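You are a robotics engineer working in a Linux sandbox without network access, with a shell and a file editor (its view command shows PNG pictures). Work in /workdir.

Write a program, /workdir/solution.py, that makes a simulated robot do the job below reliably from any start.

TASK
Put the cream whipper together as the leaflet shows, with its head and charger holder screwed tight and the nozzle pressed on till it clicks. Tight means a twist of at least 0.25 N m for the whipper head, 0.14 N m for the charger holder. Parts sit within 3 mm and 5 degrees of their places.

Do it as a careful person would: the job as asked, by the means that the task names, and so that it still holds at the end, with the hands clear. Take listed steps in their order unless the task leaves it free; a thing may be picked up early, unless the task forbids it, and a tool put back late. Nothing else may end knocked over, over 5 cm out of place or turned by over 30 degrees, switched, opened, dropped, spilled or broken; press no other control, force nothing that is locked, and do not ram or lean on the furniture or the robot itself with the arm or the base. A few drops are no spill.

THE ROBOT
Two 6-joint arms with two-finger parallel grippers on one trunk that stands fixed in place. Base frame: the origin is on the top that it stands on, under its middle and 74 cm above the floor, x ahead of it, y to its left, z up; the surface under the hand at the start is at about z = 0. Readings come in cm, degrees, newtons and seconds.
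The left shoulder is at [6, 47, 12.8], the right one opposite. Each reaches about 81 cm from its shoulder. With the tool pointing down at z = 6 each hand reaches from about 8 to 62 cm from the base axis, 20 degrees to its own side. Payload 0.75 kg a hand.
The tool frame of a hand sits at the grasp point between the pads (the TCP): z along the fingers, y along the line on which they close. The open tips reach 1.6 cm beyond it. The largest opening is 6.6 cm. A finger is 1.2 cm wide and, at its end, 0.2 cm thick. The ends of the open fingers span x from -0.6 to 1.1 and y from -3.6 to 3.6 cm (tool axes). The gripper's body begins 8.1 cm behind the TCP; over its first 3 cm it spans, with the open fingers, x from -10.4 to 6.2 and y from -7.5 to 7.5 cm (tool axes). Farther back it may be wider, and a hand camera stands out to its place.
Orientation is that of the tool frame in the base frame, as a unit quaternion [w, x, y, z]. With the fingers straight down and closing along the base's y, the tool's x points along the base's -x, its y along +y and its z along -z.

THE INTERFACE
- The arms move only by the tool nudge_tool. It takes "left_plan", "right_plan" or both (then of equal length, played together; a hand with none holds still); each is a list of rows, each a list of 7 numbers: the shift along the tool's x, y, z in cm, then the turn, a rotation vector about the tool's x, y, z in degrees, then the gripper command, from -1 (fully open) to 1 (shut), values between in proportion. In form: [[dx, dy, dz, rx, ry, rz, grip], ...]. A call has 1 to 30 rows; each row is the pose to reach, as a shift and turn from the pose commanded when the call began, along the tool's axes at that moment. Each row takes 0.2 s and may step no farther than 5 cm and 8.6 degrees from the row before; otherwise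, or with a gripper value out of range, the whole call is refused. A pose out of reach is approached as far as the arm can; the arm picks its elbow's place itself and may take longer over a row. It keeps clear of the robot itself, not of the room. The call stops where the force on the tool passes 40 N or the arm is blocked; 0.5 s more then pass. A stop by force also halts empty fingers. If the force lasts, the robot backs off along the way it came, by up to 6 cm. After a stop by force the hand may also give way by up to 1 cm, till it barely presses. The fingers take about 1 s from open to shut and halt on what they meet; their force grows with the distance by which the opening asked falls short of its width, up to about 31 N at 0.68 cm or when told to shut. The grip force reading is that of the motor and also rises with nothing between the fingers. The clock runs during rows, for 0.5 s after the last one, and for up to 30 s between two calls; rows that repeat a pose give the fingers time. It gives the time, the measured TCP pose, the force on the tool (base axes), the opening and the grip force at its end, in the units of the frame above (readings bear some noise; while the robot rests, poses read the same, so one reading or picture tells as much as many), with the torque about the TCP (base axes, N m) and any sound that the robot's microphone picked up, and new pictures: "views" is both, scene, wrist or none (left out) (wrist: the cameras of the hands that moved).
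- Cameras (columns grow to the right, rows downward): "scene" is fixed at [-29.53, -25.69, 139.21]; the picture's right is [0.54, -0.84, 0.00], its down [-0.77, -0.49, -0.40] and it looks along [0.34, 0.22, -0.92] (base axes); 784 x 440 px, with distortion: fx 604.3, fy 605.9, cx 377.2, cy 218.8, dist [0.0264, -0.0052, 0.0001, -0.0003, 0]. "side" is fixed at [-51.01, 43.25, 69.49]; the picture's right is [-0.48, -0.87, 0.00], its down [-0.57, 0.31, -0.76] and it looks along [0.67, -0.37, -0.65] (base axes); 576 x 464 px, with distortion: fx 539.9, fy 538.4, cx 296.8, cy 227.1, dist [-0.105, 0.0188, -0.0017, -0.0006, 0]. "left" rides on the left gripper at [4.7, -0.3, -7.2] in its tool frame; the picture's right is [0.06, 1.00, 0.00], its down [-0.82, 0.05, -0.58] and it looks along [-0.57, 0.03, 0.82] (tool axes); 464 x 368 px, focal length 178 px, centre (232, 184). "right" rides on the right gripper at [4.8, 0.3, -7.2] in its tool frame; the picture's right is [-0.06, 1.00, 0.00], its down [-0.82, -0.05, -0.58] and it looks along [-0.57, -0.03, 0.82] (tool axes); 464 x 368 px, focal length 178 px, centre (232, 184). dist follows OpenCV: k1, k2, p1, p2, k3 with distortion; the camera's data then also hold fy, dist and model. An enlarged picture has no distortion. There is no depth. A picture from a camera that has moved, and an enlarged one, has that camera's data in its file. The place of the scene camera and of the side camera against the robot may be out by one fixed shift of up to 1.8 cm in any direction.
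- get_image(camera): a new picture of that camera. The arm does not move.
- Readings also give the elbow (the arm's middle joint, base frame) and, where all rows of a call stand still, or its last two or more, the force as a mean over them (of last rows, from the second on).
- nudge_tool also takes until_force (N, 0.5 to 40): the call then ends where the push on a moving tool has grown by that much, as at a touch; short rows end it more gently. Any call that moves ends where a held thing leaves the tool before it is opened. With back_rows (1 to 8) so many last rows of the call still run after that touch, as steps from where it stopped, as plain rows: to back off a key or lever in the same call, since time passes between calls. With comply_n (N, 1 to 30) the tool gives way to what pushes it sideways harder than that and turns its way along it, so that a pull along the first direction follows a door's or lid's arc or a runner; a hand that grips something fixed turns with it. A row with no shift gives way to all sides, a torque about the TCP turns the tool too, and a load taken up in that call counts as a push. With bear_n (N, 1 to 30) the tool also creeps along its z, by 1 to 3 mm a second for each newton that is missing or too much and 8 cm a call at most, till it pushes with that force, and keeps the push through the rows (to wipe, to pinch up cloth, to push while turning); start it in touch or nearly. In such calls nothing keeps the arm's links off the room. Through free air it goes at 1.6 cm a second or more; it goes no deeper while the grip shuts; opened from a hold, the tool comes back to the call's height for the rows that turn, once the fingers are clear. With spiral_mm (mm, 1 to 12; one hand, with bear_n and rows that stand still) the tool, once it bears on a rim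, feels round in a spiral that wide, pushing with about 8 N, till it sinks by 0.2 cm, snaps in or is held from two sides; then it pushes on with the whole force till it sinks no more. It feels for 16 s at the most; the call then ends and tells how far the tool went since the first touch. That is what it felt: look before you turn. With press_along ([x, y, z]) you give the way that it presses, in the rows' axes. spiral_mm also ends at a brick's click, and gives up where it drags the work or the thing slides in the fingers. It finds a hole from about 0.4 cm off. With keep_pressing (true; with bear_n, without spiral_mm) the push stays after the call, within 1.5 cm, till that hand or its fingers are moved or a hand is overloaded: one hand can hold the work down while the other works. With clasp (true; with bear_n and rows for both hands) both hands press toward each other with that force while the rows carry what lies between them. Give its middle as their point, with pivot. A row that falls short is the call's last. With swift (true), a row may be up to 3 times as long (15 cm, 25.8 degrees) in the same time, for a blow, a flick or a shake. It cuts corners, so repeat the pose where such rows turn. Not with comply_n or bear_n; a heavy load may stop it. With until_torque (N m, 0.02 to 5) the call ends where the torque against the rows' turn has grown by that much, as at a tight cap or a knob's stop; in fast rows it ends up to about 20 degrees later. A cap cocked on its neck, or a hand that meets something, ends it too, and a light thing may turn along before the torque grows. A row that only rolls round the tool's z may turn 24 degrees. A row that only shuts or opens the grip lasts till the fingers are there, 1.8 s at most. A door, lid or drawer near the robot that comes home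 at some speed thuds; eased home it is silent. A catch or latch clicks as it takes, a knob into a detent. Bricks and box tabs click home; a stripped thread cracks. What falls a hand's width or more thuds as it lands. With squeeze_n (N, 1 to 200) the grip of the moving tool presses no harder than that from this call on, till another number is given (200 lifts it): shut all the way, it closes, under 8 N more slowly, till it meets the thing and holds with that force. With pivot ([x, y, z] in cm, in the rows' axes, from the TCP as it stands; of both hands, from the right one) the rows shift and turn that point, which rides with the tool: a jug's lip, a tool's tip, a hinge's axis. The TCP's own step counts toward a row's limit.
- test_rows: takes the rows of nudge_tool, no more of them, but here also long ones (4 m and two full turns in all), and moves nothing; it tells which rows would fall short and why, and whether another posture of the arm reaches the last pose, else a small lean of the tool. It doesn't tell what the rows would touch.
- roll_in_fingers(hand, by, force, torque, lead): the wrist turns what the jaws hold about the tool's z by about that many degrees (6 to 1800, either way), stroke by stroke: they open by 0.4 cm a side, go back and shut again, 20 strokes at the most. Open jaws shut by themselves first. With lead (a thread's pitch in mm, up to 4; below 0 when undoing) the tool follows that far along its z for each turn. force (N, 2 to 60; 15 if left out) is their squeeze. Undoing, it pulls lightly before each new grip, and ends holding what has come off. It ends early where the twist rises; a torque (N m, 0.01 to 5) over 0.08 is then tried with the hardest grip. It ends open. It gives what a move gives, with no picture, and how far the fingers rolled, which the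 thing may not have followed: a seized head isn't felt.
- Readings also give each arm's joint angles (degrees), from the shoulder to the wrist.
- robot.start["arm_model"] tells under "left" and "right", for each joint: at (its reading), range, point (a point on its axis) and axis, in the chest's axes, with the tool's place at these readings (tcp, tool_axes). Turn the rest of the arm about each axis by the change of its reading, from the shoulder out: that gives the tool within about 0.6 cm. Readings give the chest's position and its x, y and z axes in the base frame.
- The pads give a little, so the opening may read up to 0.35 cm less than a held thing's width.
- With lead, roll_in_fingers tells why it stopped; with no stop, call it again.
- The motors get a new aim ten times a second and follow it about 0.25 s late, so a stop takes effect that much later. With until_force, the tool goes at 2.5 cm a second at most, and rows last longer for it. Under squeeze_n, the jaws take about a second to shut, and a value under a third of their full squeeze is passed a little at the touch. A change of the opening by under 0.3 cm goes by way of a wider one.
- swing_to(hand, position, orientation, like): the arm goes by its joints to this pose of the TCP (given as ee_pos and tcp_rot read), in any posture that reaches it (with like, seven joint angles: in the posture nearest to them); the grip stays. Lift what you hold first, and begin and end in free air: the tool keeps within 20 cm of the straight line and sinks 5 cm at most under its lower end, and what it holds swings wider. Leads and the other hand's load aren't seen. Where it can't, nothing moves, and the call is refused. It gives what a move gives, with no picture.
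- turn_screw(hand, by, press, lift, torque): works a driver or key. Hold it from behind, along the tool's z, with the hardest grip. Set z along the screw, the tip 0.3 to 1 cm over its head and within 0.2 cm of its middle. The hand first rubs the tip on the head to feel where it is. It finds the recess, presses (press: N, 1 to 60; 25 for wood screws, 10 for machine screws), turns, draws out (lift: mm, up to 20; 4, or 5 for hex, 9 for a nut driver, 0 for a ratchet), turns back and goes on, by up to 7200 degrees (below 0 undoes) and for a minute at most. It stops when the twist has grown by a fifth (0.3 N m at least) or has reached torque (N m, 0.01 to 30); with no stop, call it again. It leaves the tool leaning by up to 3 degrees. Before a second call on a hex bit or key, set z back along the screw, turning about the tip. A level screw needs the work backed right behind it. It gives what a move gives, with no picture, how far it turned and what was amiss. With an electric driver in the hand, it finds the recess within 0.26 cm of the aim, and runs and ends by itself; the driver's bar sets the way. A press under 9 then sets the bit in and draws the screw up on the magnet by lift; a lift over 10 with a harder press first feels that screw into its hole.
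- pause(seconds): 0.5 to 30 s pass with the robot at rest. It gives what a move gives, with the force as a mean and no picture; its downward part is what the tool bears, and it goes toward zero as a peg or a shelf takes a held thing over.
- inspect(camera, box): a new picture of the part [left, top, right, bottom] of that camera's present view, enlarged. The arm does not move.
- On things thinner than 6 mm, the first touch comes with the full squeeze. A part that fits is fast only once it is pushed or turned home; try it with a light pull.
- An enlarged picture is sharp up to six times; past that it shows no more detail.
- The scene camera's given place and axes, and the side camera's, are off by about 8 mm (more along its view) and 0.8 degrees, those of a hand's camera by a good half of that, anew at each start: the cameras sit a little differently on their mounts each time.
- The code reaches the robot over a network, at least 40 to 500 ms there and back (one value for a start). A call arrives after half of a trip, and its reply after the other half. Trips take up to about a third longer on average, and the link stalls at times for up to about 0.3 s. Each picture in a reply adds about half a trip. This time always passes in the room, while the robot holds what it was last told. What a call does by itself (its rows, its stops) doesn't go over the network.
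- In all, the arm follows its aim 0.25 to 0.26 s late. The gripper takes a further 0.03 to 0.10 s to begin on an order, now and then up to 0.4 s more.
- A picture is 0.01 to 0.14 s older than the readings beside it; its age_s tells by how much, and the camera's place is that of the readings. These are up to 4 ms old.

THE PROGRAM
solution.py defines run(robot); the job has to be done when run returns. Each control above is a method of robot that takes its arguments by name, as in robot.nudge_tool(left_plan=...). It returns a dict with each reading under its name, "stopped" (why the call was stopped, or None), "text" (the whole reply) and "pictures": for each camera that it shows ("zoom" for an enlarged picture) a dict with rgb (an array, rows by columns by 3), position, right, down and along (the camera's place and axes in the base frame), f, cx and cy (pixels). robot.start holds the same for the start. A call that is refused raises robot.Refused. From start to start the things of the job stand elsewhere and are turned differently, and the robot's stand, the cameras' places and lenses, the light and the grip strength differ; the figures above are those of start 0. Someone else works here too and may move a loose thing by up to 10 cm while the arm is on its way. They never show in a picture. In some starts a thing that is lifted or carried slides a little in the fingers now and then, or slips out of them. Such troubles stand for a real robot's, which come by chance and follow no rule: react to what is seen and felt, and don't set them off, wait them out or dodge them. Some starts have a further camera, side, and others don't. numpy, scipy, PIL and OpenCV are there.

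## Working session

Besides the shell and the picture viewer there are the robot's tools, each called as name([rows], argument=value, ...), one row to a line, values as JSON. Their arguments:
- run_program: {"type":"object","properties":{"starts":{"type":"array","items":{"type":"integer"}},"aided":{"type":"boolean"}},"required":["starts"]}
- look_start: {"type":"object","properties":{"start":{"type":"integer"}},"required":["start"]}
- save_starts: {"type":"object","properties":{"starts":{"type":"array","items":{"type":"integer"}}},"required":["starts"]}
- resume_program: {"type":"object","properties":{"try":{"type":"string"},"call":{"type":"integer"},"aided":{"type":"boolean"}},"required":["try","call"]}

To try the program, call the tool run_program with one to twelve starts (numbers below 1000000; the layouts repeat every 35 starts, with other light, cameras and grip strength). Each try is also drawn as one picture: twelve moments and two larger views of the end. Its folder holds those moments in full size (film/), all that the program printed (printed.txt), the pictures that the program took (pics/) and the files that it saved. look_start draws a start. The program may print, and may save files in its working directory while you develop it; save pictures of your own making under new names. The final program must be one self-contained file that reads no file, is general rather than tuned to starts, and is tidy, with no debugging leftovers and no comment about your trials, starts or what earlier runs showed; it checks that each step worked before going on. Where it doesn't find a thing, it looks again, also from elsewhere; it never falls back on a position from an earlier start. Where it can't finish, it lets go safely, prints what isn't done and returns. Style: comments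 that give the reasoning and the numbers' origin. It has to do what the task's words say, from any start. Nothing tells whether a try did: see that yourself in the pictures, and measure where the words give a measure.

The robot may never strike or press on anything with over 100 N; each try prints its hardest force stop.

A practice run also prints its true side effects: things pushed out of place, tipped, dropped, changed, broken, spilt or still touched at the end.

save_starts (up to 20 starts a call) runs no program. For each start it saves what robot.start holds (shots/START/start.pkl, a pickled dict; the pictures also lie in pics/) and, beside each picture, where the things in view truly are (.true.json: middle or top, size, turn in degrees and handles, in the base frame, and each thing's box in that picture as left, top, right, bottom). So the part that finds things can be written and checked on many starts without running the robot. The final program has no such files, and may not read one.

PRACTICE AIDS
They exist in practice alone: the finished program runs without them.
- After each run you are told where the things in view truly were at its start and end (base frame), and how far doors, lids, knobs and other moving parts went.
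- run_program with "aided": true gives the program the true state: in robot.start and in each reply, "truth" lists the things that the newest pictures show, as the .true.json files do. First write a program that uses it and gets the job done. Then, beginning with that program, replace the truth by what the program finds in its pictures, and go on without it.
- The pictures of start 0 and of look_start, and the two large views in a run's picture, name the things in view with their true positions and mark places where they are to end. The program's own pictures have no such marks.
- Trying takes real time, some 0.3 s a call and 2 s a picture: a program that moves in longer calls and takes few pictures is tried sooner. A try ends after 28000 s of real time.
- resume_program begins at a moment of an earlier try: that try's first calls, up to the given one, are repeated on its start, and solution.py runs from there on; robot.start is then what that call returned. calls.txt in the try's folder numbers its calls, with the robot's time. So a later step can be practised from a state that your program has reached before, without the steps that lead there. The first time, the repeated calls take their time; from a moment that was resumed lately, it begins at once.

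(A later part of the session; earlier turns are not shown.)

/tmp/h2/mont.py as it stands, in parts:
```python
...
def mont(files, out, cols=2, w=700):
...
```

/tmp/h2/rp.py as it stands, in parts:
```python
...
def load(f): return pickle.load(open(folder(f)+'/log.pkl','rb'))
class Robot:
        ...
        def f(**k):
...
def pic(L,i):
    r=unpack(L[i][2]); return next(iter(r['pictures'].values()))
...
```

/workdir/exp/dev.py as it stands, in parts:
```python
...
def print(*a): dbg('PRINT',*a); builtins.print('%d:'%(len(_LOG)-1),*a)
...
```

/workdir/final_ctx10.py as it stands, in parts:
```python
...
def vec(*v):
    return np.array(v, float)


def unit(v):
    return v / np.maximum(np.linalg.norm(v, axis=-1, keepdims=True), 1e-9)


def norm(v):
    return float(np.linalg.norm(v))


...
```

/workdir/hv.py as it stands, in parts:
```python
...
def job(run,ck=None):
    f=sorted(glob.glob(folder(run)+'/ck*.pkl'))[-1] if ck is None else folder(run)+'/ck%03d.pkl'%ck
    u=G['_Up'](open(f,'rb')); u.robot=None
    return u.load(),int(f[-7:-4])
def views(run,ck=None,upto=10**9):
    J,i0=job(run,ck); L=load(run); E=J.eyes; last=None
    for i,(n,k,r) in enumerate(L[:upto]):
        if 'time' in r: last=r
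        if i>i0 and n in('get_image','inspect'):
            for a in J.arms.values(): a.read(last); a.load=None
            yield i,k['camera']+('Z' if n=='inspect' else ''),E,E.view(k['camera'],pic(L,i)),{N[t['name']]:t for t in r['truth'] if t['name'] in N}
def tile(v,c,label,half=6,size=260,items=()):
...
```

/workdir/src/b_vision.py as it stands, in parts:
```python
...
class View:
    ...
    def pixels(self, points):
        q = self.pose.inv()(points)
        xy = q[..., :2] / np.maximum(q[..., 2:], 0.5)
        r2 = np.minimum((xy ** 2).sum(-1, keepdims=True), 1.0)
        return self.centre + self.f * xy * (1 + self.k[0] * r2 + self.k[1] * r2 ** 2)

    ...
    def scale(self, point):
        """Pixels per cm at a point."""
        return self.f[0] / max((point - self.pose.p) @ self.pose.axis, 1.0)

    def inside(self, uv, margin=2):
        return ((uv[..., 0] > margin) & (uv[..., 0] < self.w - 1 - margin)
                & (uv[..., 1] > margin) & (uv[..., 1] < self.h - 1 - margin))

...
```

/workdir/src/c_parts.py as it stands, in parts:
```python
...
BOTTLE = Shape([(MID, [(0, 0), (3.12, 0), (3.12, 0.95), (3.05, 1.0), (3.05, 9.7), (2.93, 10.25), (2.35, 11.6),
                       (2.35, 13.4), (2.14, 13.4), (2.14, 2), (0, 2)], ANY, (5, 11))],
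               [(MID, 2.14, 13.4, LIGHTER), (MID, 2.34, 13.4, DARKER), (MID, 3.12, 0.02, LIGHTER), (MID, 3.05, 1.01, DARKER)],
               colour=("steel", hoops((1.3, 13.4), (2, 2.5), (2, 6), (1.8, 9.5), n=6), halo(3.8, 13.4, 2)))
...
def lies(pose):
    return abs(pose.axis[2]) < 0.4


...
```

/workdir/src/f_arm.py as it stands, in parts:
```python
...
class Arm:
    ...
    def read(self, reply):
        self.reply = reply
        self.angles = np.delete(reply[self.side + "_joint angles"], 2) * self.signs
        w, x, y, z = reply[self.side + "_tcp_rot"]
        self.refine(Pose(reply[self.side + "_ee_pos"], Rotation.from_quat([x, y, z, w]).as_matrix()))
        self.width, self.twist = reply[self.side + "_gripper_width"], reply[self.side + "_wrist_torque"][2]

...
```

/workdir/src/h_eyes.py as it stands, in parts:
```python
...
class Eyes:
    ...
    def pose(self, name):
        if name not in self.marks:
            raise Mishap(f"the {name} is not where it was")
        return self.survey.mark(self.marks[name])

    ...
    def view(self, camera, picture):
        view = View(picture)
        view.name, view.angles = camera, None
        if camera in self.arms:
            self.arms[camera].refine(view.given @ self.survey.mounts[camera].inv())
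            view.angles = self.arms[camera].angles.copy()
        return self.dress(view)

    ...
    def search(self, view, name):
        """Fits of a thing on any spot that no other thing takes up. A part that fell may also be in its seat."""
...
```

```bash
cd /workdir; cat src/b_vision.py
```

```text
# ---------------------------------------------------------------- pictures and outlines

def grid(xs, ys):
    return np.stack(np.meshgrid(xs, ys, [0.0], indexing="ij"), -1).reshape(-1, 3)


TABLE = grid(np.arange(-4, 25), np.arange(-35, 36))  # between the arms' bases there is mostly bare table


class View:
    """A picture and its camera. Edges are sought in two channels: brightness and warmth (red against blue)."""

    def __init__(self, picture, pose=None):
        self.rgb = picture["rgb"]
        self.h, self.w = self.rgb.shape[:2]
        axes = np.c_[picture["right"], picture["down"], picture["along"]]
        self.given = Pose(picture["position"], Rotation.from_matrix(axes).as_matrix())
        self.pose = pose or self.given
        self.f = vec(picture["f"], picture.get("fy", picture["f"]))
        self.centre = vec(picture["cx"], picture["cy"]) - 0.5  # array indices name pixel centres
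        self.k = list(picture.get("dist", (0, 0)))[:2]
        self.covers = []  # (shape, pose) of what is known to stand in the way, such as the fingers
        self._slopes, self._tints = {}, None

    def pixels(self, points):
        q = self.pose.inv()(points)
        xy = q[..., :2] / np.maximum(q[..., 2:], 0.5)
        r2 = np.minimum((xy ** 2).sum(-1, keepdims=True), 1.0)
        return self.centre + self.f * xy * (1 + self.k[0] * r2 + self.k[1] * r2 ** 2)

    def rays(self, pixels):
        xy = raw = (np.asarray(pixels, float) - self.centre) / self.f
        for _ in range(4 if any(self.k) else 0):
            r2 = (xy ** 2).sum(-1, keepdims=True)
            xy = raw / (1 + self.k[0] * r2 + self.k[1] * r2 ** 2)
        return np.concatenate([xy, np.ones_like(xy[..., :1])], -1) @ self.pose.R.T

    def on_level(self, pixels, z):
        """Where the pixels' rays meet the level plane at height z."""
        d = self.rays(pixels)
        return self.pose.p + d * ((z - self.pose.p[2]) / np.minimum(d[..., 2], -1e-3))[..., None]

    def scale(self, point):
        """Pixels per cm at a point."""
        return self.f[0] / max((point - self.pose.p) @ self.pose.axis, 1.0)

    def inside(self, uv, margin=2):
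        return ((uv[..., 0] > margin) & (uv[..., 0] < self.w - 1 - margin)
                & (uv[..., 1] > margin) & (uv[..., 1] < self.h - 1 - margin))

    def sample(self, image, points):
        """The values of a picture-sized map where points (n, m, 3) show; NaN outside the picture."""
        if not len(points):
            return np.zeros(points.shape[:2])
        uv = self.pixels(points).astype(np.float32)
        uv[(points - self.pose.p) @ self.pose.axis < 1] = -9
        return np.concatenate([cv2.remap(image, part[..., 0], part[..., 1], cv2.INTER_LINEAR, borderValue=np.nan)
                               for part in np.array_split(uv, len(uv) // 30000 + 1)])  # OpenCV's limit on rows

    def tint(self, name):
        """How much each pixel has a colour (0 to 1). Colours count from the table's, which cancels light and cast."""
        if self._tints is None:
            rgb = np.log(cv2.GaussianBlur(self.rgb.astype(np.float32), (0, 0), 0.7) + 4)
            warm, light = rgb[..., 0] - rgb[..., 2], rgb.mean(2)
            w, l = (self.sample(image, TABLE[None])[0] for image in (warm, light))
            seen = np.isfinite(w)
            w, l = (w[seen], l[seen]) if seen.sum() > 100 else (warm[::4, ::4].ravel(), light[::4, ::4].ravel())
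            table = (l > np.percentile(l, 85) - 0.5) & (w > np.percentile(w, 80) - 0.1)  # light and warm, unlike the floor
            warm, light = warm - np.median(w[table]), light - np.median(l[table])

            def ramp(x, zero, one):
                return np.clip((x - zero) / (one - zero), 0, 1)

            # Measured against the table (log of red over blue, log of brightness): gasket -1.1, -0.2; charger
            # 1.1, -0.9; block 0.5, -0.2; holder -0.25, -1.2; head -0.3, 0.45; nozzle -0.14, 0; bottle 0, -0.5 or less.
            dark, blue = ramp(light, -0.35, -0.8), ramp(warm, -0.5, -0.8)
            steel = ramp(light, -0.27, -0.42) * ramp(warm, 0.4, 0.2) * (1 - blue)
            pale = ramp(warm, -0.01, -0.14) * (1 - dark) * (1 - blue)
            self._tints = dict(blue=blue, gold=ramp(warm, 0.3, 0.8), dark=dark * ramp(warm, 0.4, 0.2),
                               wood=ramp(warm, 0.1, 0.3), steel=steel, pale=pale, metal=np.minimum(steel + pale, 1),
                               paper=ramp(warm, -0.02, -0.08) * (1 - dark), table=ramp(np.abs(warm), 0.13, 0.07) * (1 - dark))
        return self._tints[name]

    def slopes(self, blur):
        """Gradients (brightness u, v, warmth u, v), scaled so that a step reads as its relative height."""
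        if blur not in self._slopes:
            rgb = self.rgb.astype(np.float32)
            grey = cv2.GaussianBlur(rgb.mean(2), (0, 0), blur)
            floor = 0.25 * np.percentile(grey, 75) + 4  # keeps the grain of dark areas from counting
            warm = cv2.GaussianBlur(rgb[..., 0] - rgb[..., 2], (0, 0), blur) / (grey + floor)
            level = cv2.GaussianBlur(grey, (0, 0), 2 * blur + 1) + floor
            gain = 2.5 * np.hypot(blur, 0.8) / 8
            self._slopes[blur] = gain * np.dstack([
                cv2.Sobel(grey, -1, 1, 0) / level, cv2.Sobel(grey, -1, 0, 1) / level,
                cv2.Sobel(warm, -1, 1, 0), cv2.Sobel(warm, -1, 0, 1)])
        return self._slopes[blur]

    def edge_strength(self, uv, normal, cue, blur):
        """How well pixels uv (n, m, 2) show an edge with these normals (n, 2) and cues (n, 2)."""
        uv = uv.astype(np.float32)
        g = cv2.remap(self.slopes(blur), uv[..., 0], uv[..., 1], cv2.INTER_LINEAR)
        nu, nv = normal[:, :1], normal[:, 1:]
        across = np.stack([g[..., 0] * nu + g[..., 1] * nv, g[..., 2] * nu + g[..., 3] * nv])
        along = np.stack([g[..., 1] * nu - g[..., 0] * nv, g[..., 3] * nu - g[..., 2] * nv])
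        w = cue.T[:, :, None]
        signed = (w * across).sum(0) - np.abs((w * along).sum(0))
        either = np.hypot(*across) - np.hypot(*along)
        return np.maximum(np.where(cue.any(1)[:, None], signed, either), 0)


# What changes on crossing an edge outward, as weights on (brightness, warmth).
ANY, LIGHTER, DARKER = (0, 0), (1, 0), (-1, 0)
FROM_BLUE, TO_BLUE, FROM_WHITE, FROM_GREY, FROM_GOLD = (0, 0.7), (0, -0.7), (-0.6, 2), (1.5, 1.5), (0.3, -0.7)


class Shape:
    """A part as turned solids plus the marked edges that show well in a picture."""

    def __init__(self, solids, rings=(), lines=(), blocks=(), colour=None):
        # solid: (centre xy, closed profile [(r, z)] running outward, up and back in, cue or None, z range)
        # ring: (centre xy, r, z, cue); line: (start, end, outward, cue); block: (pose, half sizes)
        self.solids = [(vec(*c, 0), np.array(p, float), cue, span) for c, p, cue, span in solids]
        # colour: (tint, points that have it, points that have not), in a frame whose x points toward the camera
        self.rings, self.lines, self.blocks, self.colour = rings, lines, blocks, colour
        self.round = not lines
        self.height = max([p[:, 1].max() for _, p, _, _ in self.solids], default=0.0)
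        self.radius = max([p[:, 0].max() + norm(c) for c, p, _, _ in self.solids], default=1.0)
        self.middle = vec(0, 0, self.height / 2)
        self.sections = []
        for _, profile, _, _ in self.solids:  # cross-sections at 0.2 mm, shaved so that an edge can't hide itself
            both = np.r_[profile, profile[::-1] * (-1, 1)]
            mask = np.zeros((int(self.height * 50) + 10, 400), np.uint8)
            cv2.fillPoly(mask, [np.int32(np.round(both * 50)) + (200, 5)], 1)
            self.sections.append(cv2.erode(mask, np.ones((3, 3), np.uint8))[:, 200:] > 0)

    def plain(self):
        """The same shape for a background that may be anything."""
        shape = copy.copy(self)
        shape.solids = [(c, profile, cue if cue in (None, FROM_BLUE) else ANY, span) for c, profile, cue, span in self.solids]
        return shape

    def bare(self, cue, tint):
        """Its outline alone, with one cue all round."""
        return Shape([(c[:2], profile, cue, (-1, 99)) for c, profile, _, _ in self.solids], colour=(tint, *self.colour[1:]))

    def contains(self, q):
        hit = np.zeros(q.shape[:-1], bool)
        for (c, _, _, _), section in zip(self.solids, self.sections):
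            i = np.clip(np.round(q[..., 2] * 50).astype(int) + 5, 0, len(section) - 1)
            j = np.minimum(np.round(np.hypot(q[..., 0] - c[0], q[..., 1] - c[1]) * 50).astype(int), 199)
            hit |= section[i, j]
        for pose, half in self.blocks:
            hit |= (np.abs(pose.inv()(q)) < np.array(half) - 0.03).all(-1)
        return hit

    def hides(self, points, eye):
        """Which points (own frame) this shape hides from the eye."""
        d = unit(eye - points)
        reach = np.hypot(self.radius, self.height / 2) + 1.5
        start = np.maximum(((self.middle - points) * d).sum(1) - reach, 0.06)
        t = start[:, None] + 2 * reach * np.linspace(0, 1, 70) ** 1.5
        return self.contains(points[:, None] + t[..., None] * d[:, None]).any(1)

    def outline(self, eye, step):
        """Rows (point, tangent, outward, cue, edge number) of the edges seen from the eye, in the own frame."""
        rows = []

        def add(points, tangent, outward, cue, number):
            n = len(points)
            rows.append(np.c_[points, np.broadcast_to(tangent, (n, 3)), np.broadcast_to(outward, (n, 3)),
                              np.broadcast_to(cue, (n, 2)), np.full(n, number)])

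        def circle(r):
            a = np.linspace(0, 2 * np.pi, max(10, int(2 * np.pi * r / step)), endpoint=False)
            return np.c_[np.cos(a), np.sin(a), 0 * a], np.c_[-np.sin(a), np.cos(a), 0 * a]

        def spaced(a, b):
            n = max(1, int(round(norm(b - a) / step)))
            return a + (b - a) * ((np.arange(n) + 0.5) / n)[:, None]

        for number, (c, r, z, cue) in enumerate(self.rings):
            radial, tangent = circle(r)
            add(vec(*c, z) + r * radial, tangent, radial, cue, number)
        for number, (a, b, outward, cue) in enumerate(self.lines, 50):
            add(spaced(a, b), unit(b - a), outward, cue, number)
        for index, (c, profile, cue, span) in enumerate(self.solids):
            if cue is None:
                continue
            e = eye - c
            rho, phi = max(np.hypot(e[0], e[1]), 1e-6), np.arctan2(e[1], e[0])
            normals = unit(np.diff(profile, axis=0))[:, ::-1] * (1, -1)
            for i, ((r, z), (nr, nz)) in enumerate(zip(profile, normals)):
                r2, z2 = profile[i + 1]
                number = 100 * (index + 1) + i
                if i and r > 0 and span[0] <= z <= span[1]:  # a corner is outline where one of its faces turns away
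                    radial, tangent = circle(r)
                    mr, mz = normals[i - 1]
                    lean = radial @ e - r
                    keep = (mr * lean + mz * (e[2] - z)) * (nr * lean + nz * (e[2] - z)) < 0
                    if mr * nz - mz * nr > 0 and keep.any():
                        add((c + z * UP + r * radial)[keep], tangent[keep],
                            ((nr + mr) * radial + (nz + mz) * UP)[keep], cue, number)
                cosine = (nr * r + nz * (z - e[2])) / (nr * rho) if nr > 0.05 else 2
                if abs(cosine) < 1 and span[0] <= min(z, z2) and max(z, z2) <= span[1]:
                    for a in (phi + np.arccos(cosine), phi - np.arccos(cosine)):  # the two grazing lines of a cone
                        radial = vec(np.cos(a), np.sin(a), 0)
                        p, q = c + r * radial + z * UP, c + r2 * radial + z2 * UP
                        add(spaced(p, q), unit(q - p), nr * radial + nz * UP, cue, number + 50)
        rows = np.concatenate(rows) if rows else np.zeros((0, 12))
        return rows[~self.hides(rows[:, :3], eye)]


class Outline:
    """The edges of a placed shape that a view should show."""

    def __init__(self, view, shape, pose, others=(), spacing=4.0, clip=True):
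        step = np.clip(spacing / view.scale(pose(shape.middle)), 0.06, 0.7)
        rows = shape.outline(pose.inv()(view.pose.p), step)
        self.total = max(len(rows), 1)
        points = pose(rows[:, :3])
        keep = (points - view.pose.p) @ view.pose.axis > 1
        for other, place in [*others, *view.covers]:
            keep &= ~other.hides(place.inv()(points), place.inv()(view.pose.p))
        uv = view.pixels(points)
        if clip:
            keep &= view.inside(uv)
        # An edge that merely happens to run beside a nearer one would be mistaken for it.
        depth, scale = np.linalg.norm(points - view.pose.p, axis=1), view.scale(pose(shape.middle))
        beside = (cdist(uv, uv) < min(5, 0.3 * scale)) & (depth[:, None] > depth + 1.5) & (rows[:, 11:] != rows[:, 11])
        keep &= ~(beside & keep).any(1)
        rows, self.points, self.uv = rows[keep], points[keep], uv[keep]
        self.local, self.cue, self.number = rows[:, :3], rows[:, 9:11], rows[:, 11].astype(int)
        tangent = view.pixels(self.points + 0.01 * rows[:, 3:6] @ pose.R.T) - self.uv
        outward = view.pixels(self.points + 0.01 * rows[:, 6:9] @ pose.R.T) - self.uv
        normal = unit(tangent[:, ::-1] * (1, -1))
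        self.normal = normal * np.where((normal * outward).sum(1) < 0, -1, 1)[:, None]
        self.view = view

    def __len__(self):
        return len(self.uv)

    def offsets(self, reach):
        """For each point the distance (px, outward) to the likeliest edge within reach, and the trust in it."""
        blur = 0.8 if reach < 5 else 1.5
        t = np.arange(-1.5 * reach - 1, 1.5 * reach + 1.01, 0.5)
        s = self.view.edge_strength(self.uv[:, None] + t[:, None] * self.normal[:, None], self.normal, self.cue, blur)
        peak = np.zeros(s.shape, bool)
        peak[:, 1:-1] = (s[:, 1:-1] >= s[:, :-2]) & (s[:, 1:-1] > s[:, 2:])
        merit = peak * s ** 2 / (s ** 2 + 0.12 ** 2)
        best = np.clip((merit * np.exp(-0.5 * (t / reach) ** 2)).argmax(1), 2, len(t) - 3)
        n = np.arange(len(s))
        left, mid, right = s[n, best - 2], s[n, best], s[n, best + 2]
        shift = np.clip(0.5 * (right - left) / np.maximum(2 * mid - left - right, 1e-6), -0.5, 0.5)
        return t[best] + shift, merit[n, best]

    def best_shift(self, reach, blur=1.5):
        """The shift in the picture (px) that lays the outline best on edges, and its merit (0 to 1)."""
        axis = np.arange(-reach, reach + 0.01, max(blur, reach / 45))
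        shifts = np.stack(np.meshgrid(axis, axis), -1).reshape(-1, 2)
        pick = slice(None, None, max(1, len(self) // 120))
        s = self.view.edge_strength(self.uv[pick, None] + shifts, self.normal[pick], self.cue[pick], blur)
        merit = (s / (s + 0.1)).mean(0) * (1 - 0.1 * (shifts ** 2).sum(1) / reach ** 2)
        return shifts[merit.argmax()], float(merit.max())

    def sensitivity(self, origin):
        """Outward pixel motion per cm of shift and per degree of turn about the origin (n, 6)."""
        d = np.stack([((self.view.pixels(self.points + 0.01 * e) - self.uv) * self.normal).sum(1) / 0.01
                      for e in np.eye(3)], 1)
        return np.c_[d, np.radians(np.cross(self.points - origin, d))]


def fit(view, shape, pose, loose, reach=0.0, others=(), origin=None, depths=(0,), axes=np.eye(3)):
    """Lay a shape on the picture's edges, starting from a guess.

    loose: how far the guess may be out (shifts in cm, then turns in degrees about the origin, along the axes).
    reach: pixels within which the outline is first sought as a whole, at each of the depths (cm farther away).
    """
    origin = shape.middle if origin is None else origin
    prior = block_diag(axes, axes) @ np.diag(np.asarray(loose, float) ** -2) @ block_diag(axes, axes).T
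    outline = Outline(view, shape, pose, others)
    if len(outline) < 8:
        return Fit(view, shape, pose, outline)
    moved, best = np.zeros(6), -1
    for depth in depths if reach else ():
        away = depth * unit(pose(origin) - view.pose.p)
        outline = Outline(view, shape, pose.moved(away), others)
        shift, merit = outline.best_shift(reach, 1.5 if view.scale(pose.p) * shape.radius > 15 else 0.8)
        if merit > best:
            J = outline.sensitivity(pose(origin))[:, :3]
            across = np.linalg.solve(J.T @ J + prior[:3, :3] * 10, J.T @ (outline.normal @ shift))
            moved[:3], best = away + across, merit
    pose = pose.moved(moved[:3])
    widest = np.clip(0.17 * view.scale(pose.p), 2.0, 8.0)
    for window in np.geomspace(widest, 1.5, 6):
        outline = Outline(view, shape, pose, others, spacing=np.clip(view.scale(pose.p) / 8, 1.5, 4))
        if len(outline) < 8:
            break
        gaps, trust = outline.offsets(window)
        J = outline.sensitivity(pose(origin))
        step = np.zeros(6)
        for _ in range(3):
            w = trust / (1 + ((gaps - J @ step) / (window / 2)) ** 2) * min(1, 60 / len(gaps)) / (window / 3) ** 2
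            step = np.linalg.solve(J.T @ (w[:, None] * J) + prior, J.T @ (w * gaps) - prior @ moved)
        moved += step
        centre = pose(origin)
        pose = Pose(centre + step[:3], turn(step[3:]) @ pose.R) @ Pose(-origin)
    return Fit(view, shape, pose, Outline(view, shape, pose, others, spacing=np.clip(view.scale(pose.p) / 8, 1.5, 4)))


class Fit:
    """A fitted pose; merit is the share of its visible outline that lies on an edge, shown the share that is visible."""

    def __init__(self, view, shape, pose, outline):
        self.view, self.shape, self.pose, self.outline = view, shape, pose, outline
        self.shown, self.merit, self.match = len(outline) / outline.total, 0.0, 0.0
        if len(outline) >= 8:
            slack = 0.6 + 0.02 * view.scale(pose.p)  # the models are good to about 0.2 mm
            self.gaps, trust = outline.offsets(1.5 * slack)
            self.trust = trust / (1 + (self.gaps / slack) ** 4)
            self.merit = float(self.trust.mean())

    @property
    def score(self):
        """Joins the outline's merit with the colour's match, which a search sets."""
        return self.merit * self.match * min(1, self.shown / 0.6)

    @property
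    def all_round(self):
        """Like merit, but low if the top, the sides or the bottom fail: a slim thing's sides fit at any height."""
        if not self.merit:
            return 0.0
        down = self.outline.normal[:, 1]
        parts = [max(self.trust[part].mean(), 0.02) if part.any() else 0.3 for part in (down < -0.6, abs(down) <= 0.6, down > 0.6)]
        return float(np.prod(parts) ** (1 / 3))

    def evidence(self):
        """(S, b): the edges say S @ move = b for a small move of the shape about its middle, in units of the error."""
        middle = self.pose(self.shape.middle)
        scale = self.view.scale(middle)
        bias = 0.012 + 0.2 / scale  # cm by which an edge may be misplaced all round
        w = np.sqrt(self.trust * min(1, 30 / len(self.trust))) / (bias * scale)
        Q, S = np.linalg.qr(self.outline.sensitivity(middle) * w[:, None])
        ray = middle - self.view.pose.p
        doubt = np.diag([0.04 ** 2] * 3 + [(0.1 + np.degrees(bias / max(self.shape.height, self.shape.radius))) ** 2] * 3)
        doubt[:3, :3] += np.outer(ray, ray) * (0.003 + bias / self.shape.radius) ** 2  # size tells depth only roughly
        white = np.linalg.inv(np.linalg.cholesky(np.eye(6) + S @ doubt @ S.T))
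        return white @ S, white @ Q.T @ (w * self.gaps)


def colour_match(view, shape, spots, yaw=None):
    """For each spot, how much more of the shape's colour lies where it would stand than around it (up to 1)."""
    x = unit((view.pose.p - spots) * (1, 1, 0)) if yaw is None else np.broadcast_to(spin(yaw)[:, 0], spots.shape)
    frames = np.stack([x, np.cross(UP, x), 0 * x + UP], 1)
    tint, inner, outer = shape.colour

    def share(image, probes):  # what lies outside the picture counts against, once it is more than a third
        values = view.sample(image, spots[:, None] + probes @ frames)
        return np.nansum(values, 1) / np.maximum(np.isfinite(values).sum(1), 0.67 * len(probes))

    return share(view.tint(tint), inner) + share((1 - view.tint(tint)) * (0.4 + 0.6 * view.tint("table")), outer) - 1


def peaks(points, scores, apart, least, count):
    """Indices of the best scores whose points lie apart."""
    scores, found = scores.copy(), []
    while len(scores) and len(found) < count and scores.max() > least:
        found.append(int(scores.argmax()))
        scores[np.linalg.norm(points - points[found[-1]], axis=1) < apart] = -1
    return found


class Hull:
    """A convex solid. Distances are taken to its faces' planes, which errs on the safe side at edges."""

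    def __init__(self, corners):
        self.faces = np.unique(ConvexHull(corners).equations.round(6), axis=0)

    def distance(self, points):
        return (points @ self.faces[:, :3].T + self.faces[:, 3]).max(-1)

    def hides(self, points, eye):
        """Clips each line of sight against the faces; it is hidden if a piece is left."""
        far, near = points @ self.faces[:, :3].T + self.faces[:, 3] + 0.05, self.faces[:, :3] @ eye + self.faces[:, 3] + 0.05
        t = near / np.where(np.abs(near - far) < 1e-9, 1e-9, near - far)
        enter, leave = np.where(near > far, t, 0).max(1), np.where(near > far, 1, t).min(1)
        return np.maximum(enter, 0) < np.minimum(leave, 1)


class Balls:
    """A solid made of balls, given as rows (x, y, z, radius)."""

    def __init__(self, rows):
        self.centres, self.radii = rows[:, :3], rows[:, 3]

    def distance(self, points):
        return (np.linalg.norm(points[..., None, :] - self.centres, axis=-1) - self.radii).min(-1)

    def hides(self, points, eye):
        c, length = self.centres - eye, np.linalg.norm(points - eye, axis=1, keepdims=True)
        along = (points - eye) @ c.T / length
        return ((along > 0) & (along < length) & ((c ** 2).sum(1) - along ** 2 < self.radii ** 2)).any(1)
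```

```bash
cd /workdir; cat > t71.py <<'E'
from hv import *
ims=[]
for i,cam,E,v,T in views('039_start79',None,0): pass
run='039_start79'; J,_=job(run,98); L=load(run); E=J.eyes; last=None
print(E.marks.keys(),E.upset.keys())
for i,(n,k,r) in enumerate(L[:86]):
    if 'time' in r: last=r
    if i>36 and n in('get_image','inspect'):
        for a in J.arms.values(): a.read(last); a.load=None
        v=E.view(k['camera'],pic(L,i)); c=vec(15.8,6.8,3.1)
        if not v.inside(v.pixels(c),5): continue
        t=time.time(); F=E.search(v,'bottle')
        print(i,k['camera'],n[:3],'sc %.1f'%v.scale(c),'steep %.2f'%unit(v.pose.p-c)[2],[('L' if lies(f.pose) else 'S','%.2f/%.2f/%.2f'%(f.merit,f.match,f.shown),'%.1f'%norm(f.pose(BOTTLE.middle)-c)) for f in F[:3]],'%.1fs'%(time.time()-t))
        ims.append(tile(v,c,str(i),10,items=[f for f in F if lies(f.pose)][:1]))
mont([x for x in ims if x is not None],'v/m.png',5,260)
E
ls runs/039_start79/ck*; python3 t71.py
```

```text
runs/039_start79/ck062.pkl
runs/039_start79/ck064.pkl
runs/039_start79/ck085.pkl
runs/039_start79/ck098.pkl
runs/039_start79/ck150.pkl
dict_keys(['gasket', 'block', 'charger', 'holder', 'head', 'nozzle']) dict_keys(['bottle'])
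39 scene get sc 5.5 steep 0.97 [('L', '0.60/0.84/0.99', '0.2'), ('L', '0.60/0.72/0.99', '0.2'), ('S', '0.07/0.57/0.95', '4.3')] 1.7s
40 scene ins sc 14.0 steep 0.97 [('L', '0.39/0.86/1.00', '0.2'), ('L', '0.27/0.76/0.98', '0.6'), ('S', '0.08/0.53/0.93', '6.0')] 2.8s
41 scene ins sc 14.0 steep 0.97 [('L', '0.39/0.87/1.00', '0.2'), ('L', '0.26/0.76/1.00', '0.2'), ('S', '0.07/0.53/0.93', '6.0')] 3.2s
42 scene ins sc 13.6 steep 0.97 [('L', '0.38/0.87/1.00', '0.2'), ('L', '0.28/0.77/0.98', '0.6'), ('S', '0.07/0.54/0.93', '6.0')] 3.2s
45 side get sc 5.8 steep 0.60 [('L', '0.46/0.45/0.47', '35.9'), ('L', '0.17/0.47/0.61', '32.8'), ('S', '0.11/0.45/1.00', '33.6')] 1.9s
46 side ins sc 9.0 steep 0.60 [('L', '0.41/0.45/0.51', '35.9'), ('L', '0.33/0.45/0.65', '33.7'), ('S', '0.06/0.43/1.00', '13.3')] 2.6s
47 side ins sc 9.3 steep 0.60 [('L', '0.40/0.45/0.52', '35.4'), ('L', '0.34/0.45/0.63', '33.6'), ('S', '0.07/0.45/0.99', '15.2')] 3.1s
50 side ins sc 13.1 steep 0.60 [('S', '0.07/0.44/0.99', '15.0'), ('S', '0.08/0.38/0.99', '14.7'), ('S', '0.05/0.46/1.00', '13.5')] 0.7s
52 left get sc 5.9 steep 0.90 [('L', '0.52/0.76/0.85', '0.2'), ('L', '0.28/0.92/0.89', '1.2'), ('S', '0.13/0.48/1.00', '10.8')] 1.3s
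54 left get sc 5.7 steep 0.85 [('L', '0.19/0.80/1.00', '1.4'), ('L', '0.19/0.79/1.00', '1.5'), ('S', '0.09/0.50/1.00', '14.2')] 1.4s
56 left get sc 4.7 steep 0.72 [('L', '0.34/0.63/1.00', '1.0'), ('L', '0.20/0.80/1.00', '1.8'), ('S', '0.11/0.50/0.99', '12.8')] 1.5s
58 left get sc 8.3 steep 0.99 [('L', '0.37/0.69/0.57', '1.6'), ('L', '0.15/0.76/0.78', '2.8'), ('S', '0.10/0.63/0.73', '10.3')] 2.0s
60 left get sc 8.6 steep 0.93 [('L', '0.43/0.76/0.63', '0.2'), ('L', '0.14/0.78/0.73', '1.3'), ('S', '0.08/0.44/0.76', '4.4')] 2.1s
63 left get sc 6.1 steep 0.74 [('L', '0.57/0.62/0.58', '0.3'), ('L', '0.08/0.61/0.67', '7.2'), ('S', '0.03/0.48/0.67', '7.4')] 1.9s
70 right get sc 6.3 steep 0.88 [('L', '0.27/0.73/0.85', '1.7'), ('L', '0.22/0.63/0.79', '1.9'), ('S', '0.08/0.68/0.78', '13.0')] 1.5s
72 right get sc 5.0 steep 0.72 [('L', '0.42/0.51/0.47', '1.4'), ('L', '0.23/0.49/0.79', '23.2'), ('S', '0.08/0.41/1.00', '15.9')] 1.5s
74 right get sc 5.1 steep 0.69 [('L', '0.28/0.50/0.59', '31.5'), ('L', '0.27/0.35/0.76', '28.3'), ('S', '0.08/0.56/0.99', '20.1')] 1.3s
76 right get sc 3.9 steep 0.56 [('L', '0.29/0.42/0.67', '46.1'), ('L', '0.24/0.40/0.58', '32.3'), ('S', '0.09/0.47/0.71', '18.6')] 1.8s
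78 right get sc 4.8 steep 0.59 [('L', '0.25/0.49/0.47', '18.6'), ('S', '0.17/0.29/0.68', '53.3'), ('L', '0.23/0.25/0.52', '21.0')] 1.4s
```

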